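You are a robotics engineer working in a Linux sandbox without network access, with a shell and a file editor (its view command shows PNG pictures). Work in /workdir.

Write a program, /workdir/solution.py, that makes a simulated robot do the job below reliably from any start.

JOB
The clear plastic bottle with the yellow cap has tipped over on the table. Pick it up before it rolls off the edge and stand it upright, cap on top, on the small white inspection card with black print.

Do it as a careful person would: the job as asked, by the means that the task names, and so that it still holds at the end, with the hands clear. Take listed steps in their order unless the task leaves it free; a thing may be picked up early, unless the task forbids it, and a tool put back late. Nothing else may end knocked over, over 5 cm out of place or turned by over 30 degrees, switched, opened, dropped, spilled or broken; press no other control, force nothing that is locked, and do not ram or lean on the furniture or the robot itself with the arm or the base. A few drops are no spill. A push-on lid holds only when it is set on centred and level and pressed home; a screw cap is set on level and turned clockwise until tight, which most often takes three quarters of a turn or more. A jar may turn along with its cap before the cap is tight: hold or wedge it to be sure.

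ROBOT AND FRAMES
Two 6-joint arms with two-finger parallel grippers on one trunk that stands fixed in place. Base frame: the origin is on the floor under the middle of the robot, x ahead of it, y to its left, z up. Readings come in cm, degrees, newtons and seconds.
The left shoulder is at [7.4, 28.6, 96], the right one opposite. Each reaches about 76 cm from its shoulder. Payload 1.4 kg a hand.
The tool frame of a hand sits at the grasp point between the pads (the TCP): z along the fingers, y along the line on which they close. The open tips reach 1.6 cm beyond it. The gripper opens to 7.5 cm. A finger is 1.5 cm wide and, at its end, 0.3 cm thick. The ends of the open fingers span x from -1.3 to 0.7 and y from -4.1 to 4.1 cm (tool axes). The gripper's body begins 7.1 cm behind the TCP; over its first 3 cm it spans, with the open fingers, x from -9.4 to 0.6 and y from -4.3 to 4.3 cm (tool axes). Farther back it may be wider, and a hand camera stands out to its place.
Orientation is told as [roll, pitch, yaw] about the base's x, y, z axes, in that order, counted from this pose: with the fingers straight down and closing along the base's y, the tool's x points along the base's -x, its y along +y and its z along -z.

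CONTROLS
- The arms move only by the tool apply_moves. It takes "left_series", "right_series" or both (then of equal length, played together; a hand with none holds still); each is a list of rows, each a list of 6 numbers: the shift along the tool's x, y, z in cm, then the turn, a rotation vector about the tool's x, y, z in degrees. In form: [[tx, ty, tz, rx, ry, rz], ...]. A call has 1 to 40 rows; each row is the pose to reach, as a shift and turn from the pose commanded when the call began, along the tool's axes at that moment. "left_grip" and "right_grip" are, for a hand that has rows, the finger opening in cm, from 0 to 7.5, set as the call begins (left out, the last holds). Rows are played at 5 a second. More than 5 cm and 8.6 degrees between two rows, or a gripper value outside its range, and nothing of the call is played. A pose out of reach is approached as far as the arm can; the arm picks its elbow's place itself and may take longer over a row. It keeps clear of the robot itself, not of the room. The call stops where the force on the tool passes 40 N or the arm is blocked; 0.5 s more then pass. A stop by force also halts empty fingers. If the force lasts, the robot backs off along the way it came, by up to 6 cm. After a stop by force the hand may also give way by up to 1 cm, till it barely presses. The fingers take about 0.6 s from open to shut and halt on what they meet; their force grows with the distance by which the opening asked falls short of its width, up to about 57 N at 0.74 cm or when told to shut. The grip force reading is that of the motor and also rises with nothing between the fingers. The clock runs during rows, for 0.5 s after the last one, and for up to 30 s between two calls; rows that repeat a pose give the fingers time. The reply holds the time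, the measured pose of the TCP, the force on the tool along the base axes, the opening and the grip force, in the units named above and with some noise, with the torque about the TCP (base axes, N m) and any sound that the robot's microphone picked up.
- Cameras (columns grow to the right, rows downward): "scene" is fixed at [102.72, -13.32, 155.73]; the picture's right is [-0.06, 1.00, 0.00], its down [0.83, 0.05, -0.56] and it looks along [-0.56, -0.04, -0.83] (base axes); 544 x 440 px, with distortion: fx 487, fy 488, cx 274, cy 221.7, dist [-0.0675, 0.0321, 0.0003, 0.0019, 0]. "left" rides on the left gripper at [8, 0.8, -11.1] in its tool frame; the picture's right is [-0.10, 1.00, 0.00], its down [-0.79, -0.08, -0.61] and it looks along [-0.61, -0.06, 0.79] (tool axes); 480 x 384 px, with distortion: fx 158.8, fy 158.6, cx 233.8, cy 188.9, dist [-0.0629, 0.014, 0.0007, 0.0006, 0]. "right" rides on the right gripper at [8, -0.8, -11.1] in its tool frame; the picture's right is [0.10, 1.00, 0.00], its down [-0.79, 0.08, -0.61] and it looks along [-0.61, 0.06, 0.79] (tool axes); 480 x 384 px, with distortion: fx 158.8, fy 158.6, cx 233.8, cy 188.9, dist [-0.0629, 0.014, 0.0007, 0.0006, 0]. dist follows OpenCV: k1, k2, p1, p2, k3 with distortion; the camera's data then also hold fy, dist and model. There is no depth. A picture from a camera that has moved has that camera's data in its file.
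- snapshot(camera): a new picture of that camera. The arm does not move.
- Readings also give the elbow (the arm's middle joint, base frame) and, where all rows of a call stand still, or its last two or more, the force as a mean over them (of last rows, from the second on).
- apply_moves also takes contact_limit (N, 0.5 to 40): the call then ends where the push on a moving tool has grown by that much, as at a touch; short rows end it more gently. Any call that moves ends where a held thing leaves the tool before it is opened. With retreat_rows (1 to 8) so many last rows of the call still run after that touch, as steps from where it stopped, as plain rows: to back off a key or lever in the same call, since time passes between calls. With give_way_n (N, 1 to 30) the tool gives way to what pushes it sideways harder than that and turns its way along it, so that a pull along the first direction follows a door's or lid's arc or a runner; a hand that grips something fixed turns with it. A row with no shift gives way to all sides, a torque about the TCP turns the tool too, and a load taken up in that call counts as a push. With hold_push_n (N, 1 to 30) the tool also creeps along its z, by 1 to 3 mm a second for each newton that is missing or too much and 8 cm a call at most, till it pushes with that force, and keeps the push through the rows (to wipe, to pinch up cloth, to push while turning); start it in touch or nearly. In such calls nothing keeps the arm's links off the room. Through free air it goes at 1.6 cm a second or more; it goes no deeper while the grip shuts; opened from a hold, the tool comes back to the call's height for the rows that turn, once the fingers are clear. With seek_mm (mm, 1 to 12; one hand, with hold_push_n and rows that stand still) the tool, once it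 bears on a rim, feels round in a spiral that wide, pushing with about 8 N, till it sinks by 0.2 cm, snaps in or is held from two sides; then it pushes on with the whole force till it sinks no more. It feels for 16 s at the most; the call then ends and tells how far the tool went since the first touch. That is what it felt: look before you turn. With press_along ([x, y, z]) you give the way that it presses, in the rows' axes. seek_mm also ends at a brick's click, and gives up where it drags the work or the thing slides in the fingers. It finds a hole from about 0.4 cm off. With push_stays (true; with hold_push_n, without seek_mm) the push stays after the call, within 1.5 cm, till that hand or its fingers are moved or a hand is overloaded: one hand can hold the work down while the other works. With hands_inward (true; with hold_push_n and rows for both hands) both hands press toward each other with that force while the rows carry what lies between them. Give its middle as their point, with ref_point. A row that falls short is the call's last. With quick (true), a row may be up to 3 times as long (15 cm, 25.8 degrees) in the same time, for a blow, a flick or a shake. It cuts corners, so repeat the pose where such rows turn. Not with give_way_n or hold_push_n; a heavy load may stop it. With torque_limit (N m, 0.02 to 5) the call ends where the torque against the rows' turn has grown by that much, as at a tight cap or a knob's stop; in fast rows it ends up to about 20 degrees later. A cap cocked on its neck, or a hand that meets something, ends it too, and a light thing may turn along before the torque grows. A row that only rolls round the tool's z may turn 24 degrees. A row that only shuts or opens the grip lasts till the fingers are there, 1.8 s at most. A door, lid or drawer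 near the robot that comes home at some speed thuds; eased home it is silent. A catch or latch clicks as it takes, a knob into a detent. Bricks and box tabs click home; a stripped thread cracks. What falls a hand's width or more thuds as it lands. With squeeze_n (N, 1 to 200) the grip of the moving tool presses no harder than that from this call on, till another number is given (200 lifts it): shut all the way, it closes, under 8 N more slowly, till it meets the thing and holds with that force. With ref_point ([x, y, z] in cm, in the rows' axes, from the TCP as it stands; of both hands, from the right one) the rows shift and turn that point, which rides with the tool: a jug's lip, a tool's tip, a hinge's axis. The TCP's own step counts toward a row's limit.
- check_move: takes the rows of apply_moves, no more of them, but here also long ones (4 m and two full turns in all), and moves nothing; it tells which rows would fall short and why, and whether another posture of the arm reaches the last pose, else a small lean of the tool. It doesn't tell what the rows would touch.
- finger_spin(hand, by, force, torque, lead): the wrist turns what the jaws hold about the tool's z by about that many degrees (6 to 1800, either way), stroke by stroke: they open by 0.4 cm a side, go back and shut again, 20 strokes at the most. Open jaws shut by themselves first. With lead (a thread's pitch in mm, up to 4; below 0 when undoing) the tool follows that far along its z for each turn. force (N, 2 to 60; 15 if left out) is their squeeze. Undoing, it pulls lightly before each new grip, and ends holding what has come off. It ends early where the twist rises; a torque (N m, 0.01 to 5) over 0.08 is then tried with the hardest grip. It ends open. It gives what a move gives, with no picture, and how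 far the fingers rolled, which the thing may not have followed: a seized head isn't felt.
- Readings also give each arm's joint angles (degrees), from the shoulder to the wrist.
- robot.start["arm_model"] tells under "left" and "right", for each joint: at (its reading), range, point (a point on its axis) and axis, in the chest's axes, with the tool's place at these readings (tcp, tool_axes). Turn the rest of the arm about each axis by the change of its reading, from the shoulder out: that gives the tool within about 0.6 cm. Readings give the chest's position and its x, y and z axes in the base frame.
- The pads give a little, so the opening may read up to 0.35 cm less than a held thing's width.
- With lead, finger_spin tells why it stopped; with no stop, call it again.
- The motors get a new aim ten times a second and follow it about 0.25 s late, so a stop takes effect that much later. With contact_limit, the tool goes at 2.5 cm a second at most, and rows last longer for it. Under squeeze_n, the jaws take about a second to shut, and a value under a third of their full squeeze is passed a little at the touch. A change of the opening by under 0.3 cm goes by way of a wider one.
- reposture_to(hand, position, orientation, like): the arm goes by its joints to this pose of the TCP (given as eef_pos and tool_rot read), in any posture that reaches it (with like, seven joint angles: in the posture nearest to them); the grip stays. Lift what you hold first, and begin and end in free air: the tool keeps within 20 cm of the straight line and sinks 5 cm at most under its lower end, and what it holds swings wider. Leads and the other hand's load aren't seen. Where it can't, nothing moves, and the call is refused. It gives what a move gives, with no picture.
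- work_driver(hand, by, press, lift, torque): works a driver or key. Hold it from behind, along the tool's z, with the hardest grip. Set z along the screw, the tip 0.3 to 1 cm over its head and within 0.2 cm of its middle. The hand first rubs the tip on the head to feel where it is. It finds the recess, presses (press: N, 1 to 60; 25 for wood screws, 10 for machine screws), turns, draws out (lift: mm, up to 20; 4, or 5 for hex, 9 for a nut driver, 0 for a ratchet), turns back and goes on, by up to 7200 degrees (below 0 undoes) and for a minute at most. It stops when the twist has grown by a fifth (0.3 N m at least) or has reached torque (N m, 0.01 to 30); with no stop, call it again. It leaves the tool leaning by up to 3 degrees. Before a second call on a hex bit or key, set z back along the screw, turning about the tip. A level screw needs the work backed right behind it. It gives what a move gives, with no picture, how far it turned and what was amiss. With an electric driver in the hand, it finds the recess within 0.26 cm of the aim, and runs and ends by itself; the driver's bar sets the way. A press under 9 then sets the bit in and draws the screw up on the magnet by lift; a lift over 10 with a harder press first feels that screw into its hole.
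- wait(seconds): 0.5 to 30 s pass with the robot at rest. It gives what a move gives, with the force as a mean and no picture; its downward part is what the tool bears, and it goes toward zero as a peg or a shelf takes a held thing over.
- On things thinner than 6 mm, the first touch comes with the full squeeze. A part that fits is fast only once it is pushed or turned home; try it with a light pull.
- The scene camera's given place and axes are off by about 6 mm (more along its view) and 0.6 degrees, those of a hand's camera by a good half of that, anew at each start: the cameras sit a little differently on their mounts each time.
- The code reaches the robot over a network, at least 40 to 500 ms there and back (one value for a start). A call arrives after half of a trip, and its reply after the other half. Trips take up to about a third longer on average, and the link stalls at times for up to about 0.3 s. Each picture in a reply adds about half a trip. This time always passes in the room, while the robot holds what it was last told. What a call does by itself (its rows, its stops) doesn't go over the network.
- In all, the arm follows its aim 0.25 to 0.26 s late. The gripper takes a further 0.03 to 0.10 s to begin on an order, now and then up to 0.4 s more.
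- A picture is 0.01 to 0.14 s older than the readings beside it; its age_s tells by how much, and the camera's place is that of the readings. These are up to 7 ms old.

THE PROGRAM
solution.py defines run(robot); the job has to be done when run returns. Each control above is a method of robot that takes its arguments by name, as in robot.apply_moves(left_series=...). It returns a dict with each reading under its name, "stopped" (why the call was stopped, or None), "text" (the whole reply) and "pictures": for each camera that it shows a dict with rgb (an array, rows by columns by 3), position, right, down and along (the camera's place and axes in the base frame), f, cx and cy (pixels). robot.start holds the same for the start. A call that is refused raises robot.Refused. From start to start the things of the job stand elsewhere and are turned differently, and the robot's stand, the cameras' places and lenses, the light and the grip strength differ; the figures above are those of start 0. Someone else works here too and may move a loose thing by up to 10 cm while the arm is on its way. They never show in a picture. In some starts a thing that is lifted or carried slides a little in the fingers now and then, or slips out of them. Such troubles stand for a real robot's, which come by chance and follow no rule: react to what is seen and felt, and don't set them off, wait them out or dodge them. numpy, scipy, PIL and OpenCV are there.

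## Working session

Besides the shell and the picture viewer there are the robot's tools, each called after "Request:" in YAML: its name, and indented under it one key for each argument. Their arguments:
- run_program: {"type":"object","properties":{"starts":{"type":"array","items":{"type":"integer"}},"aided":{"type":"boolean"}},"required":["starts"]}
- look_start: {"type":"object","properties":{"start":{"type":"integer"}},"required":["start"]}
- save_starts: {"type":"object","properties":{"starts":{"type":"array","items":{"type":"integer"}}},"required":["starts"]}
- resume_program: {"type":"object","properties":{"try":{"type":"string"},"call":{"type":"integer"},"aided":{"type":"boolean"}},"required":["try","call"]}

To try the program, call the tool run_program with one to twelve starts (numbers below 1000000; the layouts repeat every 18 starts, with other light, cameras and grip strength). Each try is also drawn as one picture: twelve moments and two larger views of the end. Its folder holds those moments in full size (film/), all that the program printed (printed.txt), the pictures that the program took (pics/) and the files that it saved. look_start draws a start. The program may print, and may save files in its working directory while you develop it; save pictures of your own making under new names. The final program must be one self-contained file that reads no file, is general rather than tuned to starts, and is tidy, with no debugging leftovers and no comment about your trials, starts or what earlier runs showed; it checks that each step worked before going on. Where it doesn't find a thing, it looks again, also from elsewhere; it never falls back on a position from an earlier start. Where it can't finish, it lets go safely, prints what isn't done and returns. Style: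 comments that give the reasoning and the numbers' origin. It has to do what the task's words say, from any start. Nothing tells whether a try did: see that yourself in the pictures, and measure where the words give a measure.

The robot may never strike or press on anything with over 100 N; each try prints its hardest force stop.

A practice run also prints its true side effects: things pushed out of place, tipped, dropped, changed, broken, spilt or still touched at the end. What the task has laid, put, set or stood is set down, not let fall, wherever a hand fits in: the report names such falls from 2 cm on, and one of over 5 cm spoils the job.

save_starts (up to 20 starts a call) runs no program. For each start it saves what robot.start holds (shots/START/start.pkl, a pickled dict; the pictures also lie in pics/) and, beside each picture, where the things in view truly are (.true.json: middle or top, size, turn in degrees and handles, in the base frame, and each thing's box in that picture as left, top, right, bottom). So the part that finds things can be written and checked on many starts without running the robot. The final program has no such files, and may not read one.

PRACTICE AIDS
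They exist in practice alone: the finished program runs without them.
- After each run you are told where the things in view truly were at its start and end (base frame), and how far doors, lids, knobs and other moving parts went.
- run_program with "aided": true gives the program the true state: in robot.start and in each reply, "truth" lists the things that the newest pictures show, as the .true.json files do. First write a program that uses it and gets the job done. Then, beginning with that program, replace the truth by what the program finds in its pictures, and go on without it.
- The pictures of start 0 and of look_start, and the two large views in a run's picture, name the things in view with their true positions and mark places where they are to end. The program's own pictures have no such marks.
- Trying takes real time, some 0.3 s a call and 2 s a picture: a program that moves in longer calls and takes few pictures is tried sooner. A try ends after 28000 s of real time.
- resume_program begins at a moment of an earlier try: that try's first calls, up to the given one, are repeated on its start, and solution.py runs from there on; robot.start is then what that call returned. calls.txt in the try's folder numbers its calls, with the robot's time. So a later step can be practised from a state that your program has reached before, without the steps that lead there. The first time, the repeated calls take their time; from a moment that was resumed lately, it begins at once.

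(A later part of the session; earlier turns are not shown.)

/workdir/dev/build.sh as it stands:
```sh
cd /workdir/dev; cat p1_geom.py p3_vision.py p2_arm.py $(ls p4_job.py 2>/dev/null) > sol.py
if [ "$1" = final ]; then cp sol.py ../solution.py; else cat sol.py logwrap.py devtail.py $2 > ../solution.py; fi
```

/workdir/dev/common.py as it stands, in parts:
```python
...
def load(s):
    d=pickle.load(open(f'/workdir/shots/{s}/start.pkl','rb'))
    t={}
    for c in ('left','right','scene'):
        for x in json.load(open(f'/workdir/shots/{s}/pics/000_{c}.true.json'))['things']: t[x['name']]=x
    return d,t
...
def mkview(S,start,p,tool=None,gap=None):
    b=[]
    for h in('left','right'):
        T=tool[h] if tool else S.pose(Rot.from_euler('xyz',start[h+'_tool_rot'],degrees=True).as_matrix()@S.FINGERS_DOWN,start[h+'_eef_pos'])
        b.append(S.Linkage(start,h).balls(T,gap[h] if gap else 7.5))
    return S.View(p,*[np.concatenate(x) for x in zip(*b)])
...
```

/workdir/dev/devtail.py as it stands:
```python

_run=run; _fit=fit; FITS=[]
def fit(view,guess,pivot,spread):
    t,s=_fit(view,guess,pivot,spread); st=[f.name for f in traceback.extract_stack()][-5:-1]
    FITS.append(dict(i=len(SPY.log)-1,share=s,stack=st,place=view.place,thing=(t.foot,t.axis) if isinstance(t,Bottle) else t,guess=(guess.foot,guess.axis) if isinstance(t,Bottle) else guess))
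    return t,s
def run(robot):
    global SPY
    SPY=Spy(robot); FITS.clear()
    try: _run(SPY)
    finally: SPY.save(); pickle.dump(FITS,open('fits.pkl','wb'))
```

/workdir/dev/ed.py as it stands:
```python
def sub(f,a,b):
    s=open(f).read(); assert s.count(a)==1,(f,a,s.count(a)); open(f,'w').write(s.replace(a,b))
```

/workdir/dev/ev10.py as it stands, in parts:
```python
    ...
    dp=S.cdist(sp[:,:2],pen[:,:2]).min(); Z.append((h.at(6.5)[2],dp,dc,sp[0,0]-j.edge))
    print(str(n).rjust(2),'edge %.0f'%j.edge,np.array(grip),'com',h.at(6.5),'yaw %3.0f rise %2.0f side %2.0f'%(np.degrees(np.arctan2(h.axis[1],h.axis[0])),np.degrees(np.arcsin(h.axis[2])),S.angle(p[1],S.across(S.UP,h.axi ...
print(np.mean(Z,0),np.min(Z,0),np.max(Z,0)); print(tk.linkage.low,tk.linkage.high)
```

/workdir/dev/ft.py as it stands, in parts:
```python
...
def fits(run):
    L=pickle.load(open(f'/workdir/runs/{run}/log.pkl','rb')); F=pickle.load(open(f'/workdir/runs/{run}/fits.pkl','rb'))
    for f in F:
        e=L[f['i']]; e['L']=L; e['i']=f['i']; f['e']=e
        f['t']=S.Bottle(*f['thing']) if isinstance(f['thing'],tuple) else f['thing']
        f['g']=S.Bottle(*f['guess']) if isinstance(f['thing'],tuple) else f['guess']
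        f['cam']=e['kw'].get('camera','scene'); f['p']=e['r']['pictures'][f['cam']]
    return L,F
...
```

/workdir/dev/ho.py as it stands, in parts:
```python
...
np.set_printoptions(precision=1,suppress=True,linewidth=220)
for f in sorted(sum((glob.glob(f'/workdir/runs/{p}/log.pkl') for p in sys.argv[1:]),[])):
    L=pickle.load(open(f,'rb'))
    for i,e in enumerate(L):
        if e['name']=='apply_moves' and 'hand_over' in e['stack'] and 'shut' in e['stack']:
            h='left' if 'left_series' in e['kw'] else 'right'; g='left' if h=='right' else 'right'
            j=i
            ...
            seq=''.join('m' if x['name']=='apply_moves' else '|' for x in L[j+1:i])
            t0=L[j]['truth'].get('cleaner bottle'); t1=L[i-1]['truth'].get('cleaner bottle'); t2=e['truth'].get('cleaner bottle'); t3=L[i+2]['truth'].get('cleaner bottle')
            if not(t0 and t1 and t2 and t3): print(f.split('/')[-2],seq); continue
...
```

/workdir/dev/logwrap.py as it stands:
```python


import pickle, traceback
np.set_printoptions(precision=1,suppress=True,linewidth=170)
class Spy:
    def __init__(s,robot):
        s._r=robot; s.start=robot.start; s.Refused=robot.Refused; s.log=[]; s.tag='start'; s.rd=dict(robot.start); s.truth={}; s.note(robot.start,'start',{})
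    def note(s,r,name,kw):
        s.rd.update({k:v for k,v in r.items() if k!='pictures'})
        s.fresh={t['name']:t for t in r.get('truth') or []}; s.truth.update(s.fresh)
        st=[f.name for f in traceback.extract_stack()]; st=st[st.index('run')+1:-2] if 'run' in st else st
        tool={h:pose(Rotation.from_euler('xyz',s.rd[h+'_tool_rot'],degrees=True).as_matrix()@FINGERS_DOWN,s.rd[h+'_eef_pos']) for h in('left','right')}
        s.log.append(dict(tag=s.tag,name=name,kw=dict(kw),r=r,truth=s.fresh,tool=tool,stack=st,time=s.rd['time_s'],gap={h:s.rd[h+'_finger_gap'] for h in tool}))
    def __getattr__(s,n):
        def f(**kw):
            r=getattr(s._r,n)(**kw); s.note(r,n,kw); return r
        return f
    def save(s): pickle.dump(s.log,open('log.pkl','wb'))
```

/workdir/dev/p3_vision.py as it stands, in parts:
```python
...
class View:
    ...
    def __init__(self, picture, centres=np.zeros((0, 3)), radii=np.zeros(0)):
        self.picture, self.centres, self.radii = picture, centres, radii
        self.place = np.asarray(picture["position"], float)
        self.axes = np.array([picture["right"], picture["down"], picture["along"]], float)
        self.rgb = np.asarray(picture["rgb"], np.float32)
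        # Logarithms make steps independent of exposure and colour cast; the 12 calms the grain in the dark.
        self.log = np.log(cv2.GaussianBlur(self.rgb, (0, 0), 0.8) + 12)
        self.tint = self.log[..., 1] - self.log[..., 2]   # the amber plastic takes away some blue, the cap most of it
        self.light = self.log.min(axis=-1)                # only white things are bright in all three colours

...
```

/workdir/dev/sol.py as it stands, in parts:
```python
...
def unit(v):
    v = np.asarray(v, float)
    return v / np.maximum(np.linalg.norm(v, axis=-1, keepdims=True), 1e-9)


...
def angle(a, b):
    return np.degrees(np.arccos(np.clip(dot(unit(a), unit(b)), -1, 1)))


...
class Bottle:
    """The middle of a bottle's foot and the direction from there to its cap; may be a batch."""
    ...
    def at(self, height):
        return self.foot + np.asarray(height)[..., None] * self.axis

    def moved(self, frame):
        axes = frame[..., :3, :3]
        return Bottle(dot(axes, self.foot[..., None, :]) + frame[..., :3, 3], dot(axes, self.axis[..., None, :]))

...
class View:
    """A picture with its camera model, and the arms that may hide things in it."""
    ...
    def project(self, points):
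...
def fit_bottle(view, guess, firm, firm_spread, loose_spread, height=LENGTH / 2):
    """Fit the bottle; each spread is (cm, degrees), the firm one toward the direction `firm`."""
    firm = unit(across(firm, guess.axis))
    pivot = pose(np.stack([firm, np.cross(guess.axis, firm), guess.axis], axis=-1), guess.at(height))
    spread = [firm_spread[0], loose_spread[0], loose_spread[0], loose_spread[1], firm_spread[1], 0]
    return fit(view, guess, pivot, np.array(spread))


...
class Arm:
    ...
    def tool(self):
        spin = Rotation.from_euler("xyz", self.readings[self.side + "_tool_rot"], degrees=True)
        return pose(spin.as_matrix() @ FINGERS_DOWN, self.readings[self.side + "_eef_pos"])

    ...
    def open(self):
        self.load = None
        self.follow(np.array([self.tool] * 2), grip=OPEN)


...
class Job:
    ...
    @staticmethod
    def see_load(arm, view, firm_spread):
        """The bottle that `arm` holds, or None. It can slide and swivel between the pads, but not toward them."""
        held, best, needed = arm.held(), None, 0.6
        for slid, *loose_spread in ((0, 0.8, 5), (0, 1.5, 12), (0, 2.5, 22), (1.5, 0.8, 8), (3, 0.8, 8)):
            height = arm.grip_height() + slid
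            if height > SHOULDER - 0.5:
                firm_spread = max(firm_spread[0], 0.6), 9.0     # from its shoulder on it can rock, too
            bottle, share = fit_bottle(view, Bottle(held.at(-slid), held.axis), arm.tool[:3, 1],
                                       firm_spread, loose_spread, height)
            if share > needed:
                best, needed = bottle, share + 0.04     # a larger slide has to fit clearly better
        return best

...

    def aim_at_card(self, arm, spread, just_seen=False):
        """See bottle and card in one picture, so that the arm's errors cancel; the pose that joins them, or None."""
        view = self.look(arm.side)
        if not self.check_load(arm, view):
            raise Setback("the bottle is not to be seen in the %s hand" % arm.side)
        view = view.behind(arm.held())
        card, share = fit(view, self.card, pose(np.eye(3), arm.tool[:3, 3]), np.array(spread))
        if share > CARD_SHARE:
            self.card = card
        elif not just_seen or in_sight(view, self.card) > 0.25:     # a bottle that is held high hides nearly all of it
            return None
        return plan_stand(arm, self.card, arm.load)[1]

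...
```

View /workdir/pics/b.png

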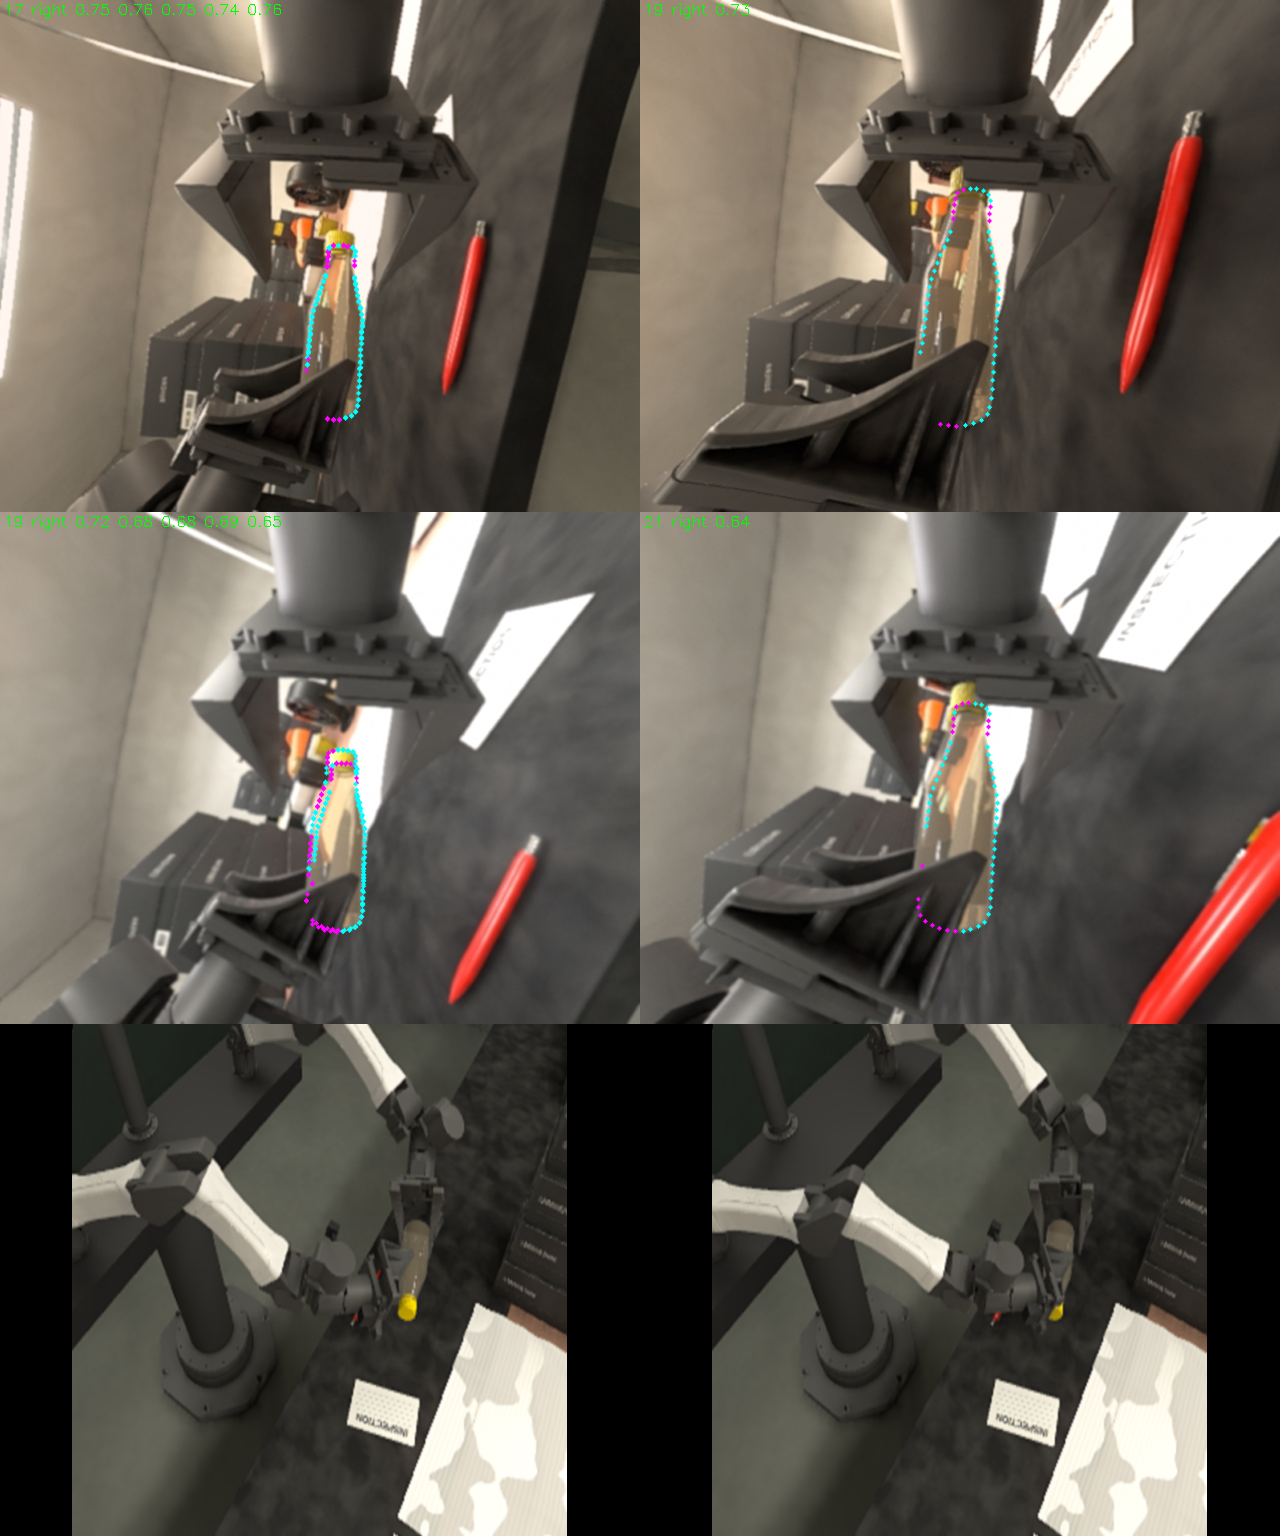

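```bash
cd /workdir/dev && cat ft.py; cat > ho2.py <<'E'
from ft import *
import glob
np.set_printoptions(precision=1,suppress=True,linewidth=220)
for f in sorted(sum((glob.glob(f'/workdir/runs/{p}/log.pkl') for p in sys.argv[1:]),[])):
    run=f.split('/')[-2]; L,F=fits(run)
    for i,e in enumerate(L):
        if e['name']=='apply_moves' and 'hand_over' in e['stack'] and 'shut' in e['stack']:
            h='left' if 'left_series' in e['kw'] else 'right'
            f2=[x for x in F if x['i']<i][-1]; f1=[x for x in F if x['i']<f2['i']][-5:]
            f3=[x for x in F if x['i']>i and 'see_load' in x['stack']][:5]
            j=f2['i']; t0=L[j-1]['truth'].get('cleaner bottle'); t1=L[i-1]['truth'].get('cleaner bottle')
            best,need=None,.6
            for x in f3:
                if x['share']>need: best,need=x,x['share']+.04
            gh=np.nan
            if best: l=best['t'].moved(np.linalg.inv(best['e']['tool'][best['cam']])); gh=-l.foot@l.axis
            d=lambda x: np.degrees(np.arcsin(S.unit(x['place']-x['t'].at(14.))[2]))
            print(run.ljust(13),'shares %.2f %.2f'%(max(x['share'] for x in f1),f2['share']),'down %3.0f %3.0f'%(d(f1[0]),d(f2)),'rise %2.0f'%np.degrees(np.arcsin(f2['t'].axis[2])),'cam z %.1f'%f2['place'][2],'grip %.1f'%gh,'push %.1f'%(np.linalg.norm(np.subtract(t1['centre'],t0['centre'])) if t0 and t1 else np.nan))
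E
python ho2.py '018*' '019*' '020*' '022*'
```

```text
import sys,pickle,numpy as np
import sol as S
from common import *
np.set_printoptions(precision=2,suppress=True,linewidth=190)
def fits(run):
    L=pickle.load(open(f'/workdir/runs/{run}/log.pkl','rb')); F=pickle.load(open(f'/workdir/runs/{run}/fits.pkl','rb'))
    for f in F:
        e=L[f['i']]; e['L']=L; e['i']=f['i']; f['e']=e
        f['t']=S.Bottle(*f['thing']) if isinstance(f['thing'],tuple) else f['thing']
        f['g']=S.Bottle(*f['guess']) if isinstance(f['thing'],tuple) else f['guess']
        f['cam']=e['kw'].get('camera','scene'); f['p']=e['r']['pictures'][f['cam']]
    return L,F
if __name__=='__main__':
    L,F=fits(sys.argv[1]); a,b=(int(sys.argv[2]),int(sys.argv[3])) if len(sys.argv)>2 else (0,999); ims=[]
    for f in F:
        if not a<=f['i']<=b: continue
        t,g,p,e=f['t'],f['g'],f['p'],f['e']; ax=np.array([p['right'],p['down'],p['along']])
        if 'find' in ''.join(f['stack']) and f['share']<.55: continue
        d=(t.foot,t.axis,'from',g.foot) if isinstance(t,S.Bottle) else (t[:3,3],t[:3,2],'from',g[:3,3])
        print(f['i'],f['cam'],'/'.join(f['stack'][-2:]),round(f['share'],2),*d,'mount',ax@(f['place']-p['position']))
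        v=mkview(S,L[0]['r'],p,e['tool'],e['gap']); v.place=f['place']
        ims.append(draw(S,v,[t],k=2,size=160,flip=f['cam']!='scene',text=f"{f['i']} {f['cam']} {f['share']:.2f}"))
    tile(ims,4)
018_start0    shares 0.88 0.80 down   2  -0 rise 10 cam z 90.1 grip 12.7 push 0.0
018_start0    shares 0.91 0.79 down -11 -14 rise 21 cam z 84.9 grip 7.5 push 0.1
018_start10   shares 0.83 0.83 down -10 -15 rise 22 cam z 82.5 grip 7.7 push 0.0
018_start14   shares 0.89 0.86 down  -4 -13 rise 19 cam z 82.5 grip nan push 0.1
018_start16   shares 0.93 0.89 down   8   5 rise 27 cam z 92.4 grip 7.5 push 0.0
018_start17   shares 0.91 0.85 down -14 -16 rise 22 cam z 84.8 grip 7.6 push 0.0
018_start2    shares 0.78 0.72 down   3  -2 rise 13 cam z 86.8 grip 8.0 push 0.7
018_start20   shares 0.85 0.72 down  -4  -9 rise  6 cam z 85.1 grip 11.2 push 0.3
018_start3    shares 0.91 0.81 down  -6 -12 rise 18 cam z 83.1 grip 10.7 push 0.1
018_start5    shares 0.75 0.64 down   8  -1 rise 12 cam z 84.4 grip 7.4 push 0.1
018_start6    shares 0.95 0.85 down -15 -16 rise 21 cam z 84.3 grip 8.2 push 0.0
018_start7    shares 0.75 0.73 down -10 -16 rise 22 cam z 84.5 grip 14.5 push 0.0
018_start8    shares 0.87 0.83 down -14 -14 rise 20 cam z 85.2 grip 8.1 push 0.1
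019_start0    shares 0.77 0.76 down   4   0 rise 10 cam z 90.7 grip 7.6 push 0.0
019_start14   shares 0.92 0.85 down  -5 -14 rise 20 cam z 80.9 grip 7.5 push 0.0
019_start20   shares 0.79 0.75 down  -9 -14 rise 22 cam z 87.5 grip 8.1 push 0.0
019_start21   shares 0.81 0.87 down  -7 -13 rise 18 cam z 81.4 grip 7.7 push 0.1
019_start22   shares 0.81 0.79 down  12  10 rise 11 cam z 89.7 grip 8.2 push 0.7
019_start24   shares 0.89 0.66 down  -1  -1 rise 11 cam z 88.5 grip 7.9 push 0.2
019_start25   shares 0.85 0.84 down -11 -15 rise 28 cam z 84.6 grip 7.9 push 0.0
019_start26   shares 0.82 0.81 down   3  -1 rise 19 cam z 88.6 grip 8.3 push 0.3
019_start28   shares 0.83 0.77 down  -5 -13 rise 24 cam z 84.5 grip 8.0 push 0.1
019_start3    shares 0.86 0.81 down  -6 -11 rise 18 cam z 83.1 grip 10.5 push 0.0
019_start5    shares 0.79 0.73 down   7  -5 rise 21 cam z 84.0 grip 7.6 push 0.0
019_start7    shares 0.82 0.75 down -10 -17 rise 23 cam z 85.6 grip 7.7 push 0.1
020_start108  shares 0.86 0.78 down -10 -14 rise 18 cam z 84.2 grip 7.2 push 0.3
020_start109  shares 0.90 0.81 down -18 -15 rise 22 cam z 86.6 grip 7.7 push 0.0
020_start110  shares 0.68 0.61 down   3  -0 rise 11 cam z 88.9 grip 8.1 push 0.0
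020_start111  shares 0.81 0.77 down  -7 -12 rise 19 cam z 82.7 grip 7.6 push 0.0
020_start112  shares 0.84 0.93 down -14 -15 rise 22 cam z 87.4 grip 8.0 push 0.3
020_start113  shares 0.69 0.62 down   9  -1 rise 11 cam z 84.0 grip 7.7 push 0.0
020_start114  shares 0.89 0.78 down  -3  -2 rise 11 cam z 88.5 grip 7.9 push 0.3
020_start116  shares 0.82 0.82 down -13 -15 rise 20 cam z 85.2 grip 8.1 push 0.0
020_start117  shares 0.85 0.85 down  -6 -13 rise 17 cam z 84.9 grip 7.6 push 0.0
020_start118  shares 0.89 0.76 down  -4 -13 rise 20 cam z 82.9 grip 7.7 push 0.0
020_start119  shares 0.87 0.84 down  -9 -14 rise 19 cam z 82.2 grip 7.5 push 0.1
022_start120  shares 0.84 0.86 down  -9 -12 rise 11 cam z 84.4 grip 8.1 push 0.1
022_start121  shares 0.74 0.81 down  -2 -10 rise 13 cam z 82.6 grip 8.0 push 0.1
022_start122  shares 0.84 0.90 down  11   6 rise 19 cam z 87.2 grip 7.6 push 0.0
022_start123  shares 0.77 0.73 down  -0  -9 rise 14 cam z 83.7 grip 8.3 push 0.0
022_start124  shares 0.79 0.71 down   9   8 rise 16 cam z 88.7 grip 7.7 push 0.1
022_start125  shares 0.89 0.82 down   8   4 rise 21 cam z 88.5 grip 7.7 push 0.3
022_start126  shares 0.77 0.67 down   8   7 rise  5 cam z 88.6 grip 7.5 push 0.0
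022_start127  shares 0.87 0.86 down   2   3 rise 22 cam z 90.0 grip 7.5 push 0.1
022_start128  shares 0.76 0.73 down  10   5 rise  5 cam z 86.6 grip 8.2 push 1.3
022_start129  shares 0.79 0.81 down   5   0 rise 17 cam z 85.3 grip 7.9 push 0.1
022_start130  shares 0.78 0.71 down   5   3 rise 14 cam z 88.0 grip 8.3 push 0.4
022_start131  shares 0.72 0.64 down  19  13 rise 10 cam z 87.8 grip 7.7 push 0.7
```

```bash
cd /workdir/dev && cat common.py && cat > tv.py <<'E'
from ft import *
ims=[]
for run,i in(('022_start128',17),('022_start128',19),('022_start131',19),('022_start131',21)):
    L,F=fits(run); e=L[i]; p=e['r']['pictures']['right']; v=S.View(p); f=[f for f in F if f['i']==i][0]
    c=v.project(f['t'].at(9.)).astype(int); sl=np.s_[max(c[1]-110,0):max(c[1]-110,0)+220,c[0]-50:c[0]+50]
    a=p['rgb'][sl]; t=cv2.applyColorMap(np.clip((v.tint[sl]+.1)*300,0,255).astype(np.uint8),cv2.COLORMAP_TURBO)[...,::-1]
    ims.append(np.vstack([cv2.resize(x[::-1,::-1],None,fx=3,fy=3,interpolation=cv2.INTER_CUBIC) for x in(a,t)]))
cv2.imwrite('/workdir/pics/b.png',np.hstack(ims)[...,::-1])
E
python tv.py
```

```text
import pickle, json, numpy as np, cv2
from scipy.spatial.transform import Rotation as Rot
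def load(s):
    d=pickle.load(open(f'/workdir/shots/{s}/start.pkl','rb'))
    t={}
    for c in ('left','right','scene'):
        for x in json.load(open(f'/workdir/shots/{s}/pics/000_{c}.true.json'))['things']: t[x['name']]=x
    return d,t
def proj(p,P):
    P=np.asarray(P,float)
    R=np.array([p['right'],p['down'],p['along']]); q=(P-p['position'])@R.T
    x=q[...,0]/q[...,2]; y=q[...,1]/q[...,2]; k1,k2,p1,p2,k3=p['dist']; r=x*x+y*y
    g=1+k1*r+k2*r*r+k3*r**3
    return np.stack([p['f']*(x*g+2*p1*x*y+p2*(r+2*x*x))+p['cx'],p['fy']*(y*g+p1*(r+2*y*y)+2*p2*x*y)+p['cy']],-1)
def ortho(p,z=76,x0=40,x1=115,y0=-55,y1=55,k=4):
    X,Y=np.meshgrid(np.arange(x1,x0,-1/k),np.arange(y1,y0,-1/k),indexing='ij')
    uv=proj(p,np.stack([X,Y,X*0+z],-1)).astype(np.float32)
    return cv2.remap(p['rgb'],uv[...,0],uv[...,1],cv2.INTER_LINEAR)
import glob
def pics(pat,tags=None,cams=None):
    for f in sorted(glob.glob(f'/workdir/runs/{pat}/log.pkl')):
        L=pickle.load(open(f,'rb'))
        for i,e in enumerate(L):
            for c,p in (e['r'].get('pictures') or {}).items():
                if (tags and e['tag'] not in tags) or (cams and c not in cams): continue
                e['L']=L; e['i']=i; yield f.split('/')[-2],e,c,p
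def tile(ims,cols,out='/workdir/pics/a.png'):
    ims=list(ims)
    while len(ims)%cols: ims.append(ims[0]*0)
    cv2.imwrite(out,np.vstack([np.hstack(ims[i:i+cols]) for i in range(0,len(ims),cols)])[...,::-1])
import os
STARTS=sorted(int(x) for x in os.listdir('/workdir/shots'))
np.set_printoptions(precision=1,suppress=True,linewidth=170)
def mkview(S,start,p,tool=None,gap=None):
    b=[]
    for h in('left','right'):
        T=tool[h] if tool else S.pose(Rot.from_euler('xyz',start[h+'_tool_rot'],degrees=True).as_matrix()@S.FINGERS_DOWN,start[h+'_eef_pos'])
        b.append(S.Linkage(start,h).balls(T,gap[h] if gap else 7.5))
    return S.View(p,*[np.concatenate(x) for x in zip(*b)])
def draw(S,v,things,k=2,size=150,flip=True,text='',centre=None):
    im=cv2.resize(v.picture['rgb'],None,fx=k,fy=k,interpolation=cv2.INTER_CUBIC); c=None
    for t in things:
        if t is None: continue
        P,n,f,real=S.edges_near(v,t,3); uv=v.project(P)
        if c is None: c=v.project(S.outline(v,t)[1]).mean(0)
        for p,r in zip(uv,real): cv2.circle(im,tuple(((p+.5)*k-.5).round().astype(int)),1,(0,255,255) if r else (255,0,255),-1)
    if centre is not None: c=v.project(np.array(centre,float))
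    if c is None: c=np.array([240,190])
    c=np.clip(c,0,np.array(v.tint.shape[::-1])-1)
    u,w=(c*k).astype(int); im=cv2.copyMakeBorder(im,size,size,size,size,0)[w:w+2*size,u:u+2*size]
    im=np.ascontiguousarray(im[::-1,::-1] if flip else im); cv2.putText(im,text,(2,12),0,.42,(0,255,0)); return im
def true_bottle(S,e):
    L=e['L']; c=None; cap=None
    for sg in(1,-1):
        j=e['i']
        while 0<=j<len(L) and (sg<0 or j==e['i'] or L[j]['name']=='snapshot'):
            t=L[j]['truth']
            if 'cleaner bottle' in t and c is None: c=t['cleaner bottle']
            if 'bottle cap' in t and cap is None: cap=t['bottle cap']
            if sg<0 and L[j]['name']!='snapshot': break
            j+=sg
    if c is None: return None,False
    m=np.array(c['centre']); ti=np.radians(c['tilt'])
    u=S.unit(cap['centre']-m) if cap else S.heading(c['yaw']+90.)*np.sin(ti)+S.UP*np.cos(ti)
    return S.Bottle(m-8.8*u,u),bool(cap)
def true_card(S,e):
    for j in list(range(e['i'],-1,-1)):
        t=e['L'][j]['truth'].get('inspection card')
        if t: return S.pose(S.turn(S.UP*t['yaw']),np.array(t['centre'])+[0,0,.1])
```

View /workdir/pics/b.png

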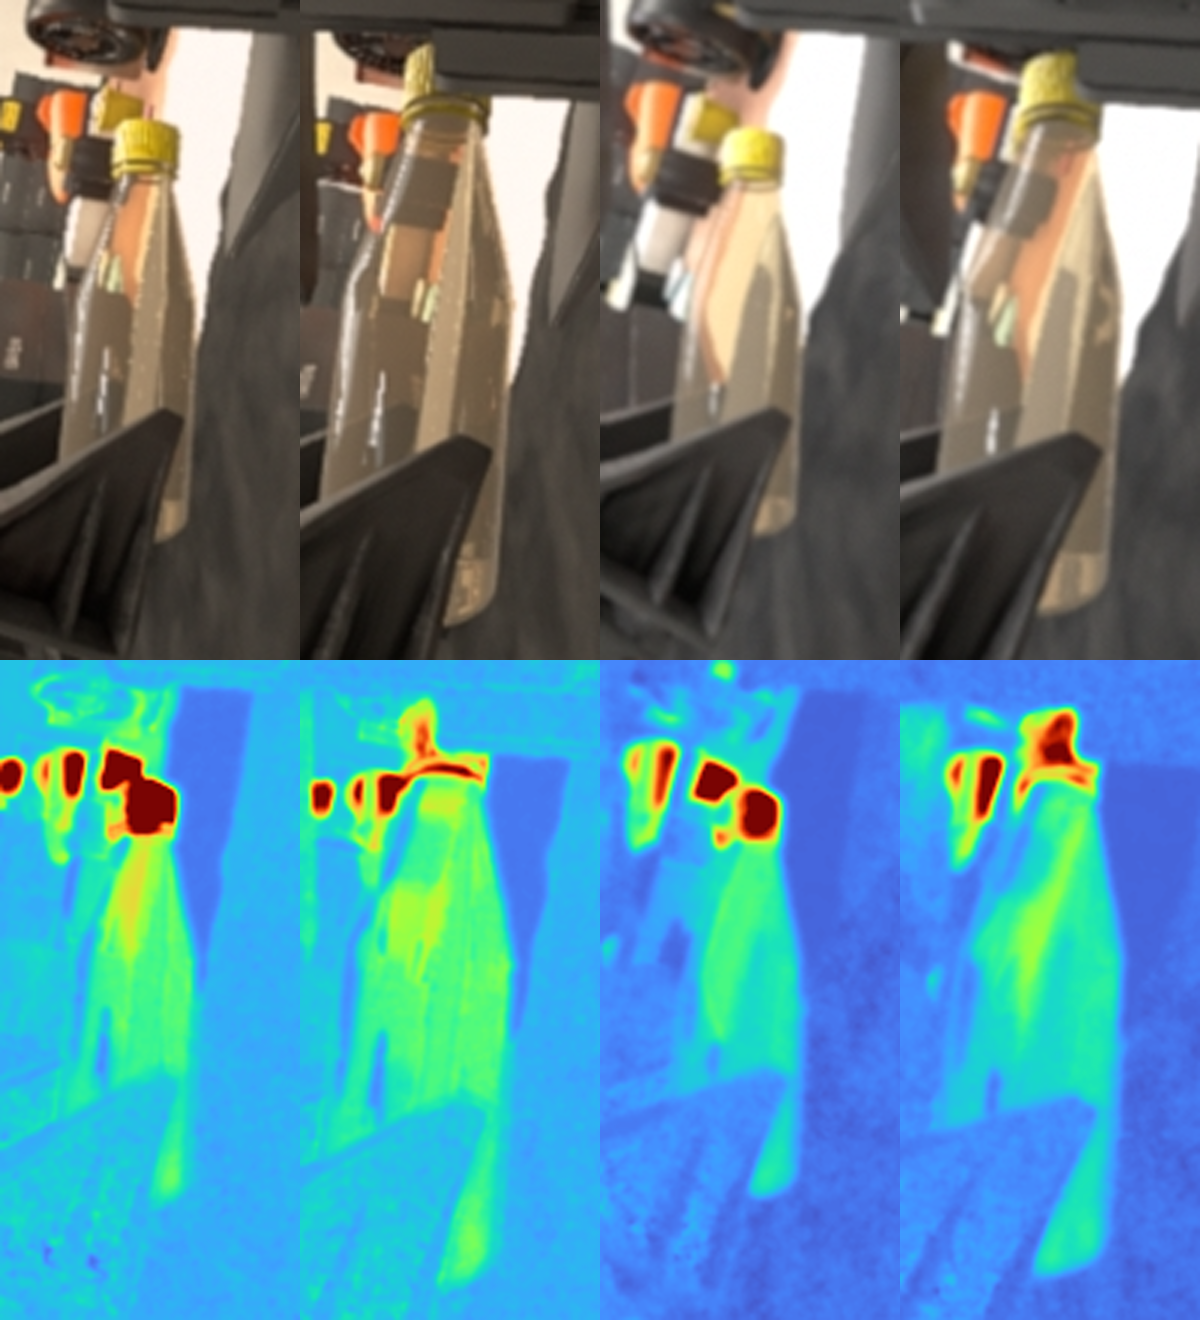

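```bash
cd /workdir/dev && nproc && cat > mk11.py <<'E'
from ft import *
import glob
D=[]
for f in sorted(sum((glob.glob(f'/workdir/runs/{p}/log.pkl') for p in sys.argv[1:]),[])):
    run=f.split('/')[-2]
    try: L,F=fits(run)
    except Exception as x: continue
    for i,e in enumerate(L):
        if e['name']=='apply_moves' and 'hand_over' in e.get('stack',[]) and 'shut' in e['stack']:
            h='left' if 'left_series' in e['kw'] else 'right'; g='left' if h=='right' else 'right'
            f2=[x for x in F if x['i']<i][-1]; j=max(x['i'] for x in F if x['i']<f2['i']); f1=[x for x in F if x['i']==j][0]
            f3=[x for x in F if x['i']>i and 'aim_at_card' in x['e']['stack'] and isinstance(x['t'],S.Bottle)]
            if not f3 or f3[0]['share']<.72 or f3[0]['cam']!=h: continue
            f3=f3[0]
            if abs(f3['e']['gap'][h]-e['gap'][h])>.1 or any('shut' in x['stack'] for x in L[i+1:f3['i']]): continue
            t0=L[f2['i']-1]['truth'].get('cleaner bottle'); t1=e['truth'].get('cleaner bottle')
            if not(t0 and t1): continue
            l=f3['t'].moved(np.linalg.inv(f3['e']['tool'][h])); b=l.moved(e['tool'][h]); gh=-l.foot@l.axis
            if abs(gh-7.8)>.9: continue
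            vs=[]
            for x in(f1,f2):
                v=mkview(S,L[0]['r'],x['p'],x['e']['tool'],x['e']['gap']); vs.append((x['p'],v.centres,v.radii,x['place']))
            D.append(dict(run=run,views=vs,guess=(f1['g'].foot,f1['g'].axis),G=f1['e']['tool'][g],T=e['tool'][h],true=b.at(7.8)-np.subtract(t1['centre'],t0['centre']),axis=b.axis))
print(len(D)); pickle.dump(D,open('/tmp/ho.pkl','wb'))
E
python mk11.py '01[2-9]*' '02*'
cat > ev11.py <<'E'
import os; os.environ['OMP_NUM_THREADS']='1'
import pickle,sys,numpy as np, sol as S
from multiprocessing import Pool
np.set_printoptions(precision=2,suppress=True,linewidth=190)
D=pickle.load(open('/tmp/ho.pkl','rb'))
class A:
    def held(s): return s.b
    def grip_height(s): return (s.tool[:3,3]-s.b.foot)@s.b.axis
def one(d):
    vs=[]
    for p,c,r,pl in d['views']: v=S.View(p,c,r); v.place=pl; vs.append(v)
    a=A(); a.b=S.Bottle(*d['guess']); a.tool=d['G']; sh=[]; f=S.fit
    def fit(*x): r=f(*x); sh.append(r[1]); return r
    S.fit=fit; b1=S.Job.see_load(a,vs[0],(1.0,4.0)); S.fit=f
    if b1 is None: return np.full(9,np.nan)
    b2,s=S.fit_bottle(vs[1],b1,a.tool[:3,1],(0.5,2.0),(0.7,4.0),7.8); R=d['T'][:3,:3]
    return np.r_[(b1.at(7.8)-d['true'])@R,(b2.at(7.8)-d['true'])@R,max(sh),s,S.angle(b2.axis,d['axis'])]
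if __name__=='__main__':
    E=np.array(Pool().map(one,D))
    for d,e in zip(D,E):
        if not(np.linalg.norm(e[3:6])<.7 and np.linalg.norm(e[:3])<1.3 and min(e[6:8])>.66): print(d['run'].ljust(14),e)
    print('mean',np.nanmean(E,0)); print('std ',np.nanstd(E,0))
E
python ev11.py
```

```text
2
72
012_start38    [-0.23  0.11 -0.4  -0.19 -0.39  0.17  0.74  0.64  3.12]
012_start48    [ 0.01 -0.1   1.01 -0.02 -0.11  0.88  0.81  0.64  0.55]
012_start51    [-0.79 -0.66 -0.56 -0.7  -0.43 -0.19  0.77  0.84  2.32]
013_start13    [-0.26 -0.28  1.41 -0.   -0.18  1.02  0.73  0.77  1.9 ]
013_start5     [ 1.67  0.14 -1.14  1.44  0.18 -0.8   0.73  0.62  1.  ]
018_start2     [-0.25 -0.16  0.88 -0.09 -0.13  1.06  0.78  0.72  0.67]
019_start22    [-0.18 -0.46  1.15 -0.11 -0.38  0.83  0.81  0.79  3.09]
019_start5     [ 0.76 -0.2  -0.44  0.58 -0.17 -0.36  0.79  0.73  3.03]
020_start110   [-0.4  -0.07 -0.17 -0.04 -0.41 -0.06  0.68  0.61  2.81]
022_start122   [ 0.48 -0.35 -0.59  0.37 -0.33 -0.55  0.84  0.9   3.08]
022_start125   [-0.22 -0.25  0.59  0.04 -0.08  0.78  0.89  0.82  2.53]
022_start128   [-0.55 -0.16  1.92 -0.1  -0.18  1.51  0.76  0.73  0.14]
022_start130   [-0.54 -0.4   0.44 -0.31 -0.25  0.72  0.78  0.71  1.03]
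022_start131   [ 0.05 -0.8   1.65  0.32 -0.24  1.39  0.72  0.64  2.89]
mean [-0.12 -0.2   0.04  0.04 -0.12  0.21  0.83  0.8   1.84]
std  [0.42 0.24 0.59 0.28 0.14 0.46 0.06 0.07 1.23]
```

```bash
cd /workdir/dev && cp p3_vision.py p3_vision.bak && cat ev6.py ev9.py | head -70; for c in 0.6 0.75; do cp p3_vision.bak p3_vision.py; python - <<E
from ed import sub
sub('p3_vision.py',"""        self.light = self""","""        self.tint = np.minimum(self.tint, np.median(self.tint) + $c)
        self.light = self""")
E
sh build.sh; echo $c; python ev11.py; done
```

```text
from common import *
import sol as S, time
from multiprocessing import Pool
items=[]
for s in STARTS:
    d,t=load(s); items.append((f'shot{s}',d,d['pictures']['scene'],None,None,t,'scene'))
for run,e,c,p in pics('01[0-9]_*'):
    if e['i'] and ('survey' in e['stack'] or 'still_stands' in e['stack']) and 'cleaner bottle' in e['truth']:
        items.append((f"{run}:{e['i']}",{k:v for k,v in e['L'][0]['r'].items() if k!='pictures'},p,e['tool'],e['gap'],e['truth'],c))
def f(it):
    name,st,p,tool,gap,t,c=it; v=mkview(S,st,p,tool,gap); t0=time.process_time(); b=S.find_bottle(v,S.SCENE_SPREAD if c=='scene' else S.HAND_SPREAD); dt=time.process_time()-t0
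    T=t['cleaner bottle']
    if b is None: return name,c,None,None,T.get('tilt'),dt
    b=S.on_table(b)
    return name,c,np.linalg.norm(b.at(9.0)-T['centre']),S.angle(b.axis,S.UP),T.get('tilt'),dt
with Pool(8) as P: R=P.map(f,items)
print(len(R),'mean t',np.mean([r[-1] for r in R]), 'err pct',np.percentile([r[2] for r in R if r[2] is not None],[50,90,100]))
for r in R:
    if r[2] is None or r[2]>2.6 or abs(r[3]-(r[4] or 0))>8 or 10<(r[4] or 0)<80: print(r)
from common import *
import sol as S, time
from multiprocessing import Pool
items=[]
for s in STARTS:
    d,t=load(s); items.append((f'shot{s}',d,d['pictures']['scene'],None,None,t,'scene'))
for run,e,c,p in pics('01[0-9]_*'):
    if e['i'] and ('survey' in e['stack'] or 'still_stands' in e['stack']) and 'inspection card' in e['truth']:
        items.append((f"{run}:{e['i']}"+('s' if 'still_stands' in e['stack'] else ''),{k:v for k,v in e['L'][0]['r'].items() if k!='pictures'},p,e['tool'],e['gap'],e['truth'],c))
def f(it):
    name,st,p,tool,gap,t,c=it; v=mkview(S,st,p,tool,gap); sp=S.SCENE_SPREAD if c=='scene' else S.HAND_SPREAD; b=S.find_bottle(v,sp); t0=time.process_time()
    T=t['inspection card']; card=S.find_card(v.behind(b) if b else v,sp,None); dt=time.process_time()-t0
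    if card is None: return name,c,None,dt
    return name,c,np.linalg.norm(card[:2,3]-T['centre'][:2]),dt
with Pool(2) as P: R=P.map(f,items)
print(len(R),'mean t',np.mean([r[-1] for r in R]), 'err pct',np.percentile([r[2] for r in R if r[2] is not None],[50,90,100]))
for r in R:
    if r[2] is None or r[2]>2.6: print(r)
0.6
012_start38    [-0.33 -0.27  1.49 -0.14 -0.29  1.29  0.7   0.65  1.02]
012_start48    [ 0.   -0.12  1.18 -0.02 -0.1   1.04  0.68  0.64  1.03]
012_start49    [-0.37 -0.54 -0.86 -0.08 -0.14  0.29  0.61  0.75  1.38]
012_start51    [-0.79 -0.66 -0.58 -0.68 -0.4  -0.55  0.79  0.68  0.94]
013_start13    [-0.25 -0.28  1.4  -0.   -0.18  1.01  0.7   0.77  1.95]
013_start2     [-0.18 -0.2   0.68 -0.05 -0.19  0.69  0.8   0.72  0.84]
013_start5     [ 1.68  0.18 -1.21  1.46  0.22 -1.11  0.65  0.62  1.1 ]
015_start4     [-0.62 -0.27  0.6  -0.16 -0.17  0.67  0.76  0.71  2.03]
018_start2     [-0.23 -0.15  0.86 -0.04 -0.13  1.1   0.77  0.72  2.1 ]
019_start22    [-0.16 -0.46  1.19 -0.09 -0.38  0.85  0.81  0.79  2.96]
019_start5     [ 0.77 -0.18 -0.52  0.57 -0.17 -0.38  0.79  0.75  2.98]
020_start110   [-0.47 -0.37  1.23 -0.04 -0.23  1.19  0.66  0.62  1.03]
020_start114   [-0.36 -0.34  0.76 -0.18 -0.26  0.77  0.86  0.73  1.39]
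022_start122   [ 0.49 -0.35 -0.62  0.37 -0.33 -0.58  0.82  0.89  3.08]
022_start125   [-0.18 -0.18 -0.43  0.04 -0.07  0.7   0.86  0.84  2.4 ]
022_start128   [-0.56 -0.17  1.98 -0.14 -0.18  1.51  0.76  0.71  0.28]
022_start130   [-0.5  -0.42  0.84 -0.32 -0.26  0.85  0.73  0.66  1.37]
022_start131   [ 0.05 -0.8   1.65  0.32 -0.24  1.38  0.72  0.64  2.86]
mean [-0.1  -0.21  0.08  0.05 -0.11  0.22  0.82  0.78  2.08]
std  [0.42 0.23 0.66 0.28 0.14 0.53 0.08 0.07 1.29]
0.75
012_start38    [-0.29  0.1  -0.39 -0.19 -0.4   0.17  0.75  0.58  2.94]
012_start48    [ 0.02 -0.1   1.1  -0.05 -0.11  1.09  0.7   0.64  1.06]
012_start51    [-0.79 -0.66 -0.57 -0.68 -0.4  -0.57  0.79  0.68  1.01]
013_start13    [-0.26 -0.29  1.44 -0.   -0.18  1.01  0.73  0.77  1.77]
013_start2     [-0.18 -0.2   0.54 -0.07 -0.19  0.68  0.81  0.74  0.75]
013_start5     [ 1.67  0.16 -1.19  1.44  0.21 -1.13  0.7   0.66  1.13]
018_start2     [-0.26 -0.17  0.93 -0.08 -0.13  1.04  0.77  0.7   0.9 ]
019_start22    [-0.16 -0.45  1.14 -0.1  -0.38  0.84  0.82  0.79  2.94]
019_start5     [ 0.76 -0.18 -0.53  0.57 -0.17 -0.39  0.79  0.75  2.7 ]
020_start110   [-0.45 -0.36  1.17 -0.03 -0.26  0.93  0.68  0.6   0.83]
020_start114   [-0.37 -0.33  0.73 -0.19 -0.25  0.69  0.88  0.75  1.11]
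022_start122   [ 0.48 -0.35 -0.61  0.37 -0.33 -0.58  0.84  0.89  3.02]
022_start125   [-0.18 -0.18 -0.43  0.04 -0.08  0.71  0.86  0.82  2.32]
022_start128   [-0.56 -0.17  1.96 -0.11 -0.18  1.5   0.76  0.73  0.19]
022_start130   [-0.51 -0.41  0.72 -0.3  -0.26  0.82  0.76  0.66  1.08]
022_start131   [ 0.04 -0.8   1.67  0.32 -0.25  1.39  0.71  0.64  2.82]
mean [-0.12 -0.2   0.04  0.04 -0.11  0.21  0.82  0.79  1.89]
std  [0.42 0.24 0.62 0.28 0.14 0.5  0.07 0.07 1.25]
```

```bash
cd /workdir/dev && for c in 5 7 9; do cp p3_vision.bak p3_vision.py; python - <<E
from ed import sub
sub('p3_vision.py',"""        self.light = self""","""        self.tint = cv2.morphologyEx(self.tint, cv2.MORPH_CLOSE, cv2.getStructuringElement(cv2.MORPH_ELLIPSE, ($c, $c)))
        self.light = self""")
E
sh build.sh; echo $c; python ev11.py; done
```

```text
5
012_start38    [-0.24  0.1  -0.38 -0.2  -0.4   0.18  0.73  0.63  2.97]
012_start48    [ 0.03 -0.05  0.63  0.01 -0.11  0.7   0.81  0.75  0.3 ]
012_start51    [-0.8  -0.66 -0.56 -0.69 -0.4  -0.53  0.79  0.71  1.28]
013_start13    [-0.26 -0.27  1.36 -0.   -0.17  1.03  0.7   0.75  1.98]
013_start2     [-0.21 -0.21  0.83 -0.07 -0.18  0.71  0.78  0.72  0.86]
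013_start5     [ 1.67  0.14 -1.15  1.43  0.16 -0.52  0.73  0.58  0.76]
015_start4     [-0.65 -0.27  0.49 -0.17 -0.17  0.66  0.76  0.71  1.78]
018_start2     [-0.25 -0.15  0.86 -0.1  -0.13  1.07  0.77  0.7   0.47]
019_start22    [-0.16 -0.44  1.08 -0.1  -0.38  0.81  0.79  0.77  3.05]
019_start5     [ 0.76 -0.19 -0.46  0.58 -0.19 -0.39  0.79  0.67  2.77]
020_start110   [-0.4  -0.07 -0.21 -0.05 -0.41 -0.05  0.68  0.57  2.59]
022_start122   [ 0.48 -0.35 -0.57  0.37 -0.32 -0.57  0.84  0.87  3.03]
022_start125   [-0.2  -0.26  0.67  0.06 -0.09  0.84  0.89  0.82  3.32]
022_start126   [0.92 0.48 0.46 0.87 0.18 0.32 0.73 0.61 0.61]
022_start128   [-0.55 -0.16  1.93 -0.13 -0.15  1.74  0.75  0.65  0.79]
022_start130   [-0.54 -0.41  0.45 -0.25 -0.26  0.7   0.77  0.69  0.97]
022_start131   [ 0.05 -0.8   1.63  0.32 -0.25  1.39  0.72  0.62  2.84]
mean [-0.13 -0.2   0.06  0.05 -0.12  0.22  0.82  0.78  1.86]
std  [0.42 0.24 0.58 0.29 0.14 0.47 0.06 0.08 1.24]
7
012_start27    [-0.46 -0.49 -0.12 -0.03 -0.32  0.62  0.89  0.81  2.01]
012_start38    [-0.22  0.1  -0.38 -0.2  -0.4   0.2   0.71  0.63  3.09]
012_start48    [ 0.1  -0.02  0.53  0.01 -0.13  0.74  0.79  0.77  1.12]
012_start49    [-0.26 -0.48 -2.01 -0.06 -0.1  -0.22  0.69  0.7   2.46]
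012_start51    [-0.8  -0.66 -0.56 -0.7  -0.43  0.12  0.79  0.78  2.55]
012_start57    [-0.27 -0.12 -0.42  0.05  0.11  0.26  0.78  0.66  2.94]
013_start13    [-0.25 -0.31  1.58 -0.01 -0.17  1.06  0.67  0.74  1.76]
013_start2     [-0.2  -0.21  0.84 -0.08 -0.18  0.74  0.78  0.75  0.95]
013_start5     [ 1.67  0.11 -1.06  1.45  0.16 -0.5   0.7   0.58  1.29]
018_start2     [-0.08 -0.03 -0.13 -0.05 -0.14  1.01  0.75  0.72  1.38]
019_start0     [ 0.38  0.2  -0.37  0.34 -0.05  0.17  0.75  0.56  3.96]
019_start22    [-0.17 -0.45  1.08 -0.12 -0.38  0.81  0.81  0.73  3.25]
019_start5     [ 0.76 -0.19 -0.46  0.58 -0.19 -0.37  0.79  0.66  2.83]
020_start110   [-0.42 -0.37  1.23 -0.01 -0.26  0.95  0.7   0.51  1.41]
020_start119   [-0.16 -0.19  0.44  0.11 -0.13  0.76  0.9   0.77  1.68]
022_start122   [ 0.48 -0.35 -0.58  0.37 -0.32 -0.56  0.84  0.89  3.1 ]
022_start125   [-0.19 -0.27  0.7   0.06 -0.09  0.85  0.86  0.82  3.52]
022_start126   [0.92 0.48 0.47 0.82 0.19 0.32 0.73 0.59 0.68]
022_start128   [-0.4  -0.19  2.19 -0.01 -0.16  1.87  0.72  0.6   4.03]
022_start130   [-0.53 -0.43  0.79 -0.33 -0.26  0.78  0.79  0.63  1.04]
022_start131   [ 0.05 -0.79  1.62  0.32 -0.24  1.36  0.72  0.62  2.85]
mean [-0.13 -0.2   0.07  0.05 -0.12  0.25  0.82  0.77  2.  ]
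std  [0.42 0.24 0.65 0.29 0.14 0.47 0.07 0.09 1.21]
9
012_start38    [-0.21  0.1  -0.38 -0.2  -0.4   0.19  0.7   0.63  3.1 ]
012_start48    [ 0.05 -0.09  0.96 -0.01 -0.14  0.82  0.72  0.69  1.08]
012_start49    [-0.27 -0.48 -2.03 -0.07 -0.1  -0.25  0.72  0.69  2.14]
012_start51    [-0.8  -0.66 -0.56 -0.7  -0.44  0.25  0.74  0.76  2.55]
012_start57    [-0.23 -0.18 -0.43  0.1   0.17 -0.23  0.75  0.62  4.69]
013_start0     [ 0.28  0.01 -0.21  0.23  0.05 -0.3   0.79  0.63  3.02]
013_start13    [-0.26 -0.3   1.53 -0.02 -0.17  1.03  0.7   0.74  1.58]
013_start2     [-0.21 -0.22  0.89 -0.09 -0.18  0.76  0.78  0.75  1.05]
013_start5     [ 1.67  0.11 -1.01  1.45  0.15 -0.49  0.7   0.6   1.44]
018_start2     [-0.22 -0.11  0.57 -0.11 -0.13  1.03  0.77  0.69  0.28]
019_start0     [ 0.37  0.2  -0.36  0.28 -0.11 -0.1   0.75  0.47  4.42]
019_start22    [-0.18 -0.45  1.08 -0.12 -0.39  0.81  0.79  0.77  3.07]
019_start5     [ 0.76 -0.19 -0.46  0.58 -0.17 -0.39  0.78  0.63  2.63]
020_start110   [-0.42 -0.37  1.26 -0.01 -0.25  0.99  0.68  0.5   1.3 ]
022_start122   [ 0.48 -0.35 -0.58  0.37 -0.32 -0.57  0.82  0.87  2.92]
022_start125   [-0.19 -0.27  0.64  0.07 -0.09  0.87  0.86  0.8   3.92]
022_start126   [1.07 0.47 0.46 0.86 0.19 0.29 0.71 0.59 1.05]
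022_start128   [-0.54 -0.16  1.95 -0.15 -0.2   1.66  0.72  0.68  1.  ]
022_start130   [-0.54 -0.43  0.73 -0.33 -0.26  0.81  0.79  0.65  1.07]
022_start131   [ 0.05 -0.79  1.62  0.32 -0.22  1.32  0.72  0.61  2.85]
mean [-0.13 -0.2   0.1   0.04 -0.12  0.25  0.81  0.76  1.91]
std  [0.43 0.24 0.65 0.29 0.14 0.47 0.07 0.09 1.21]
```

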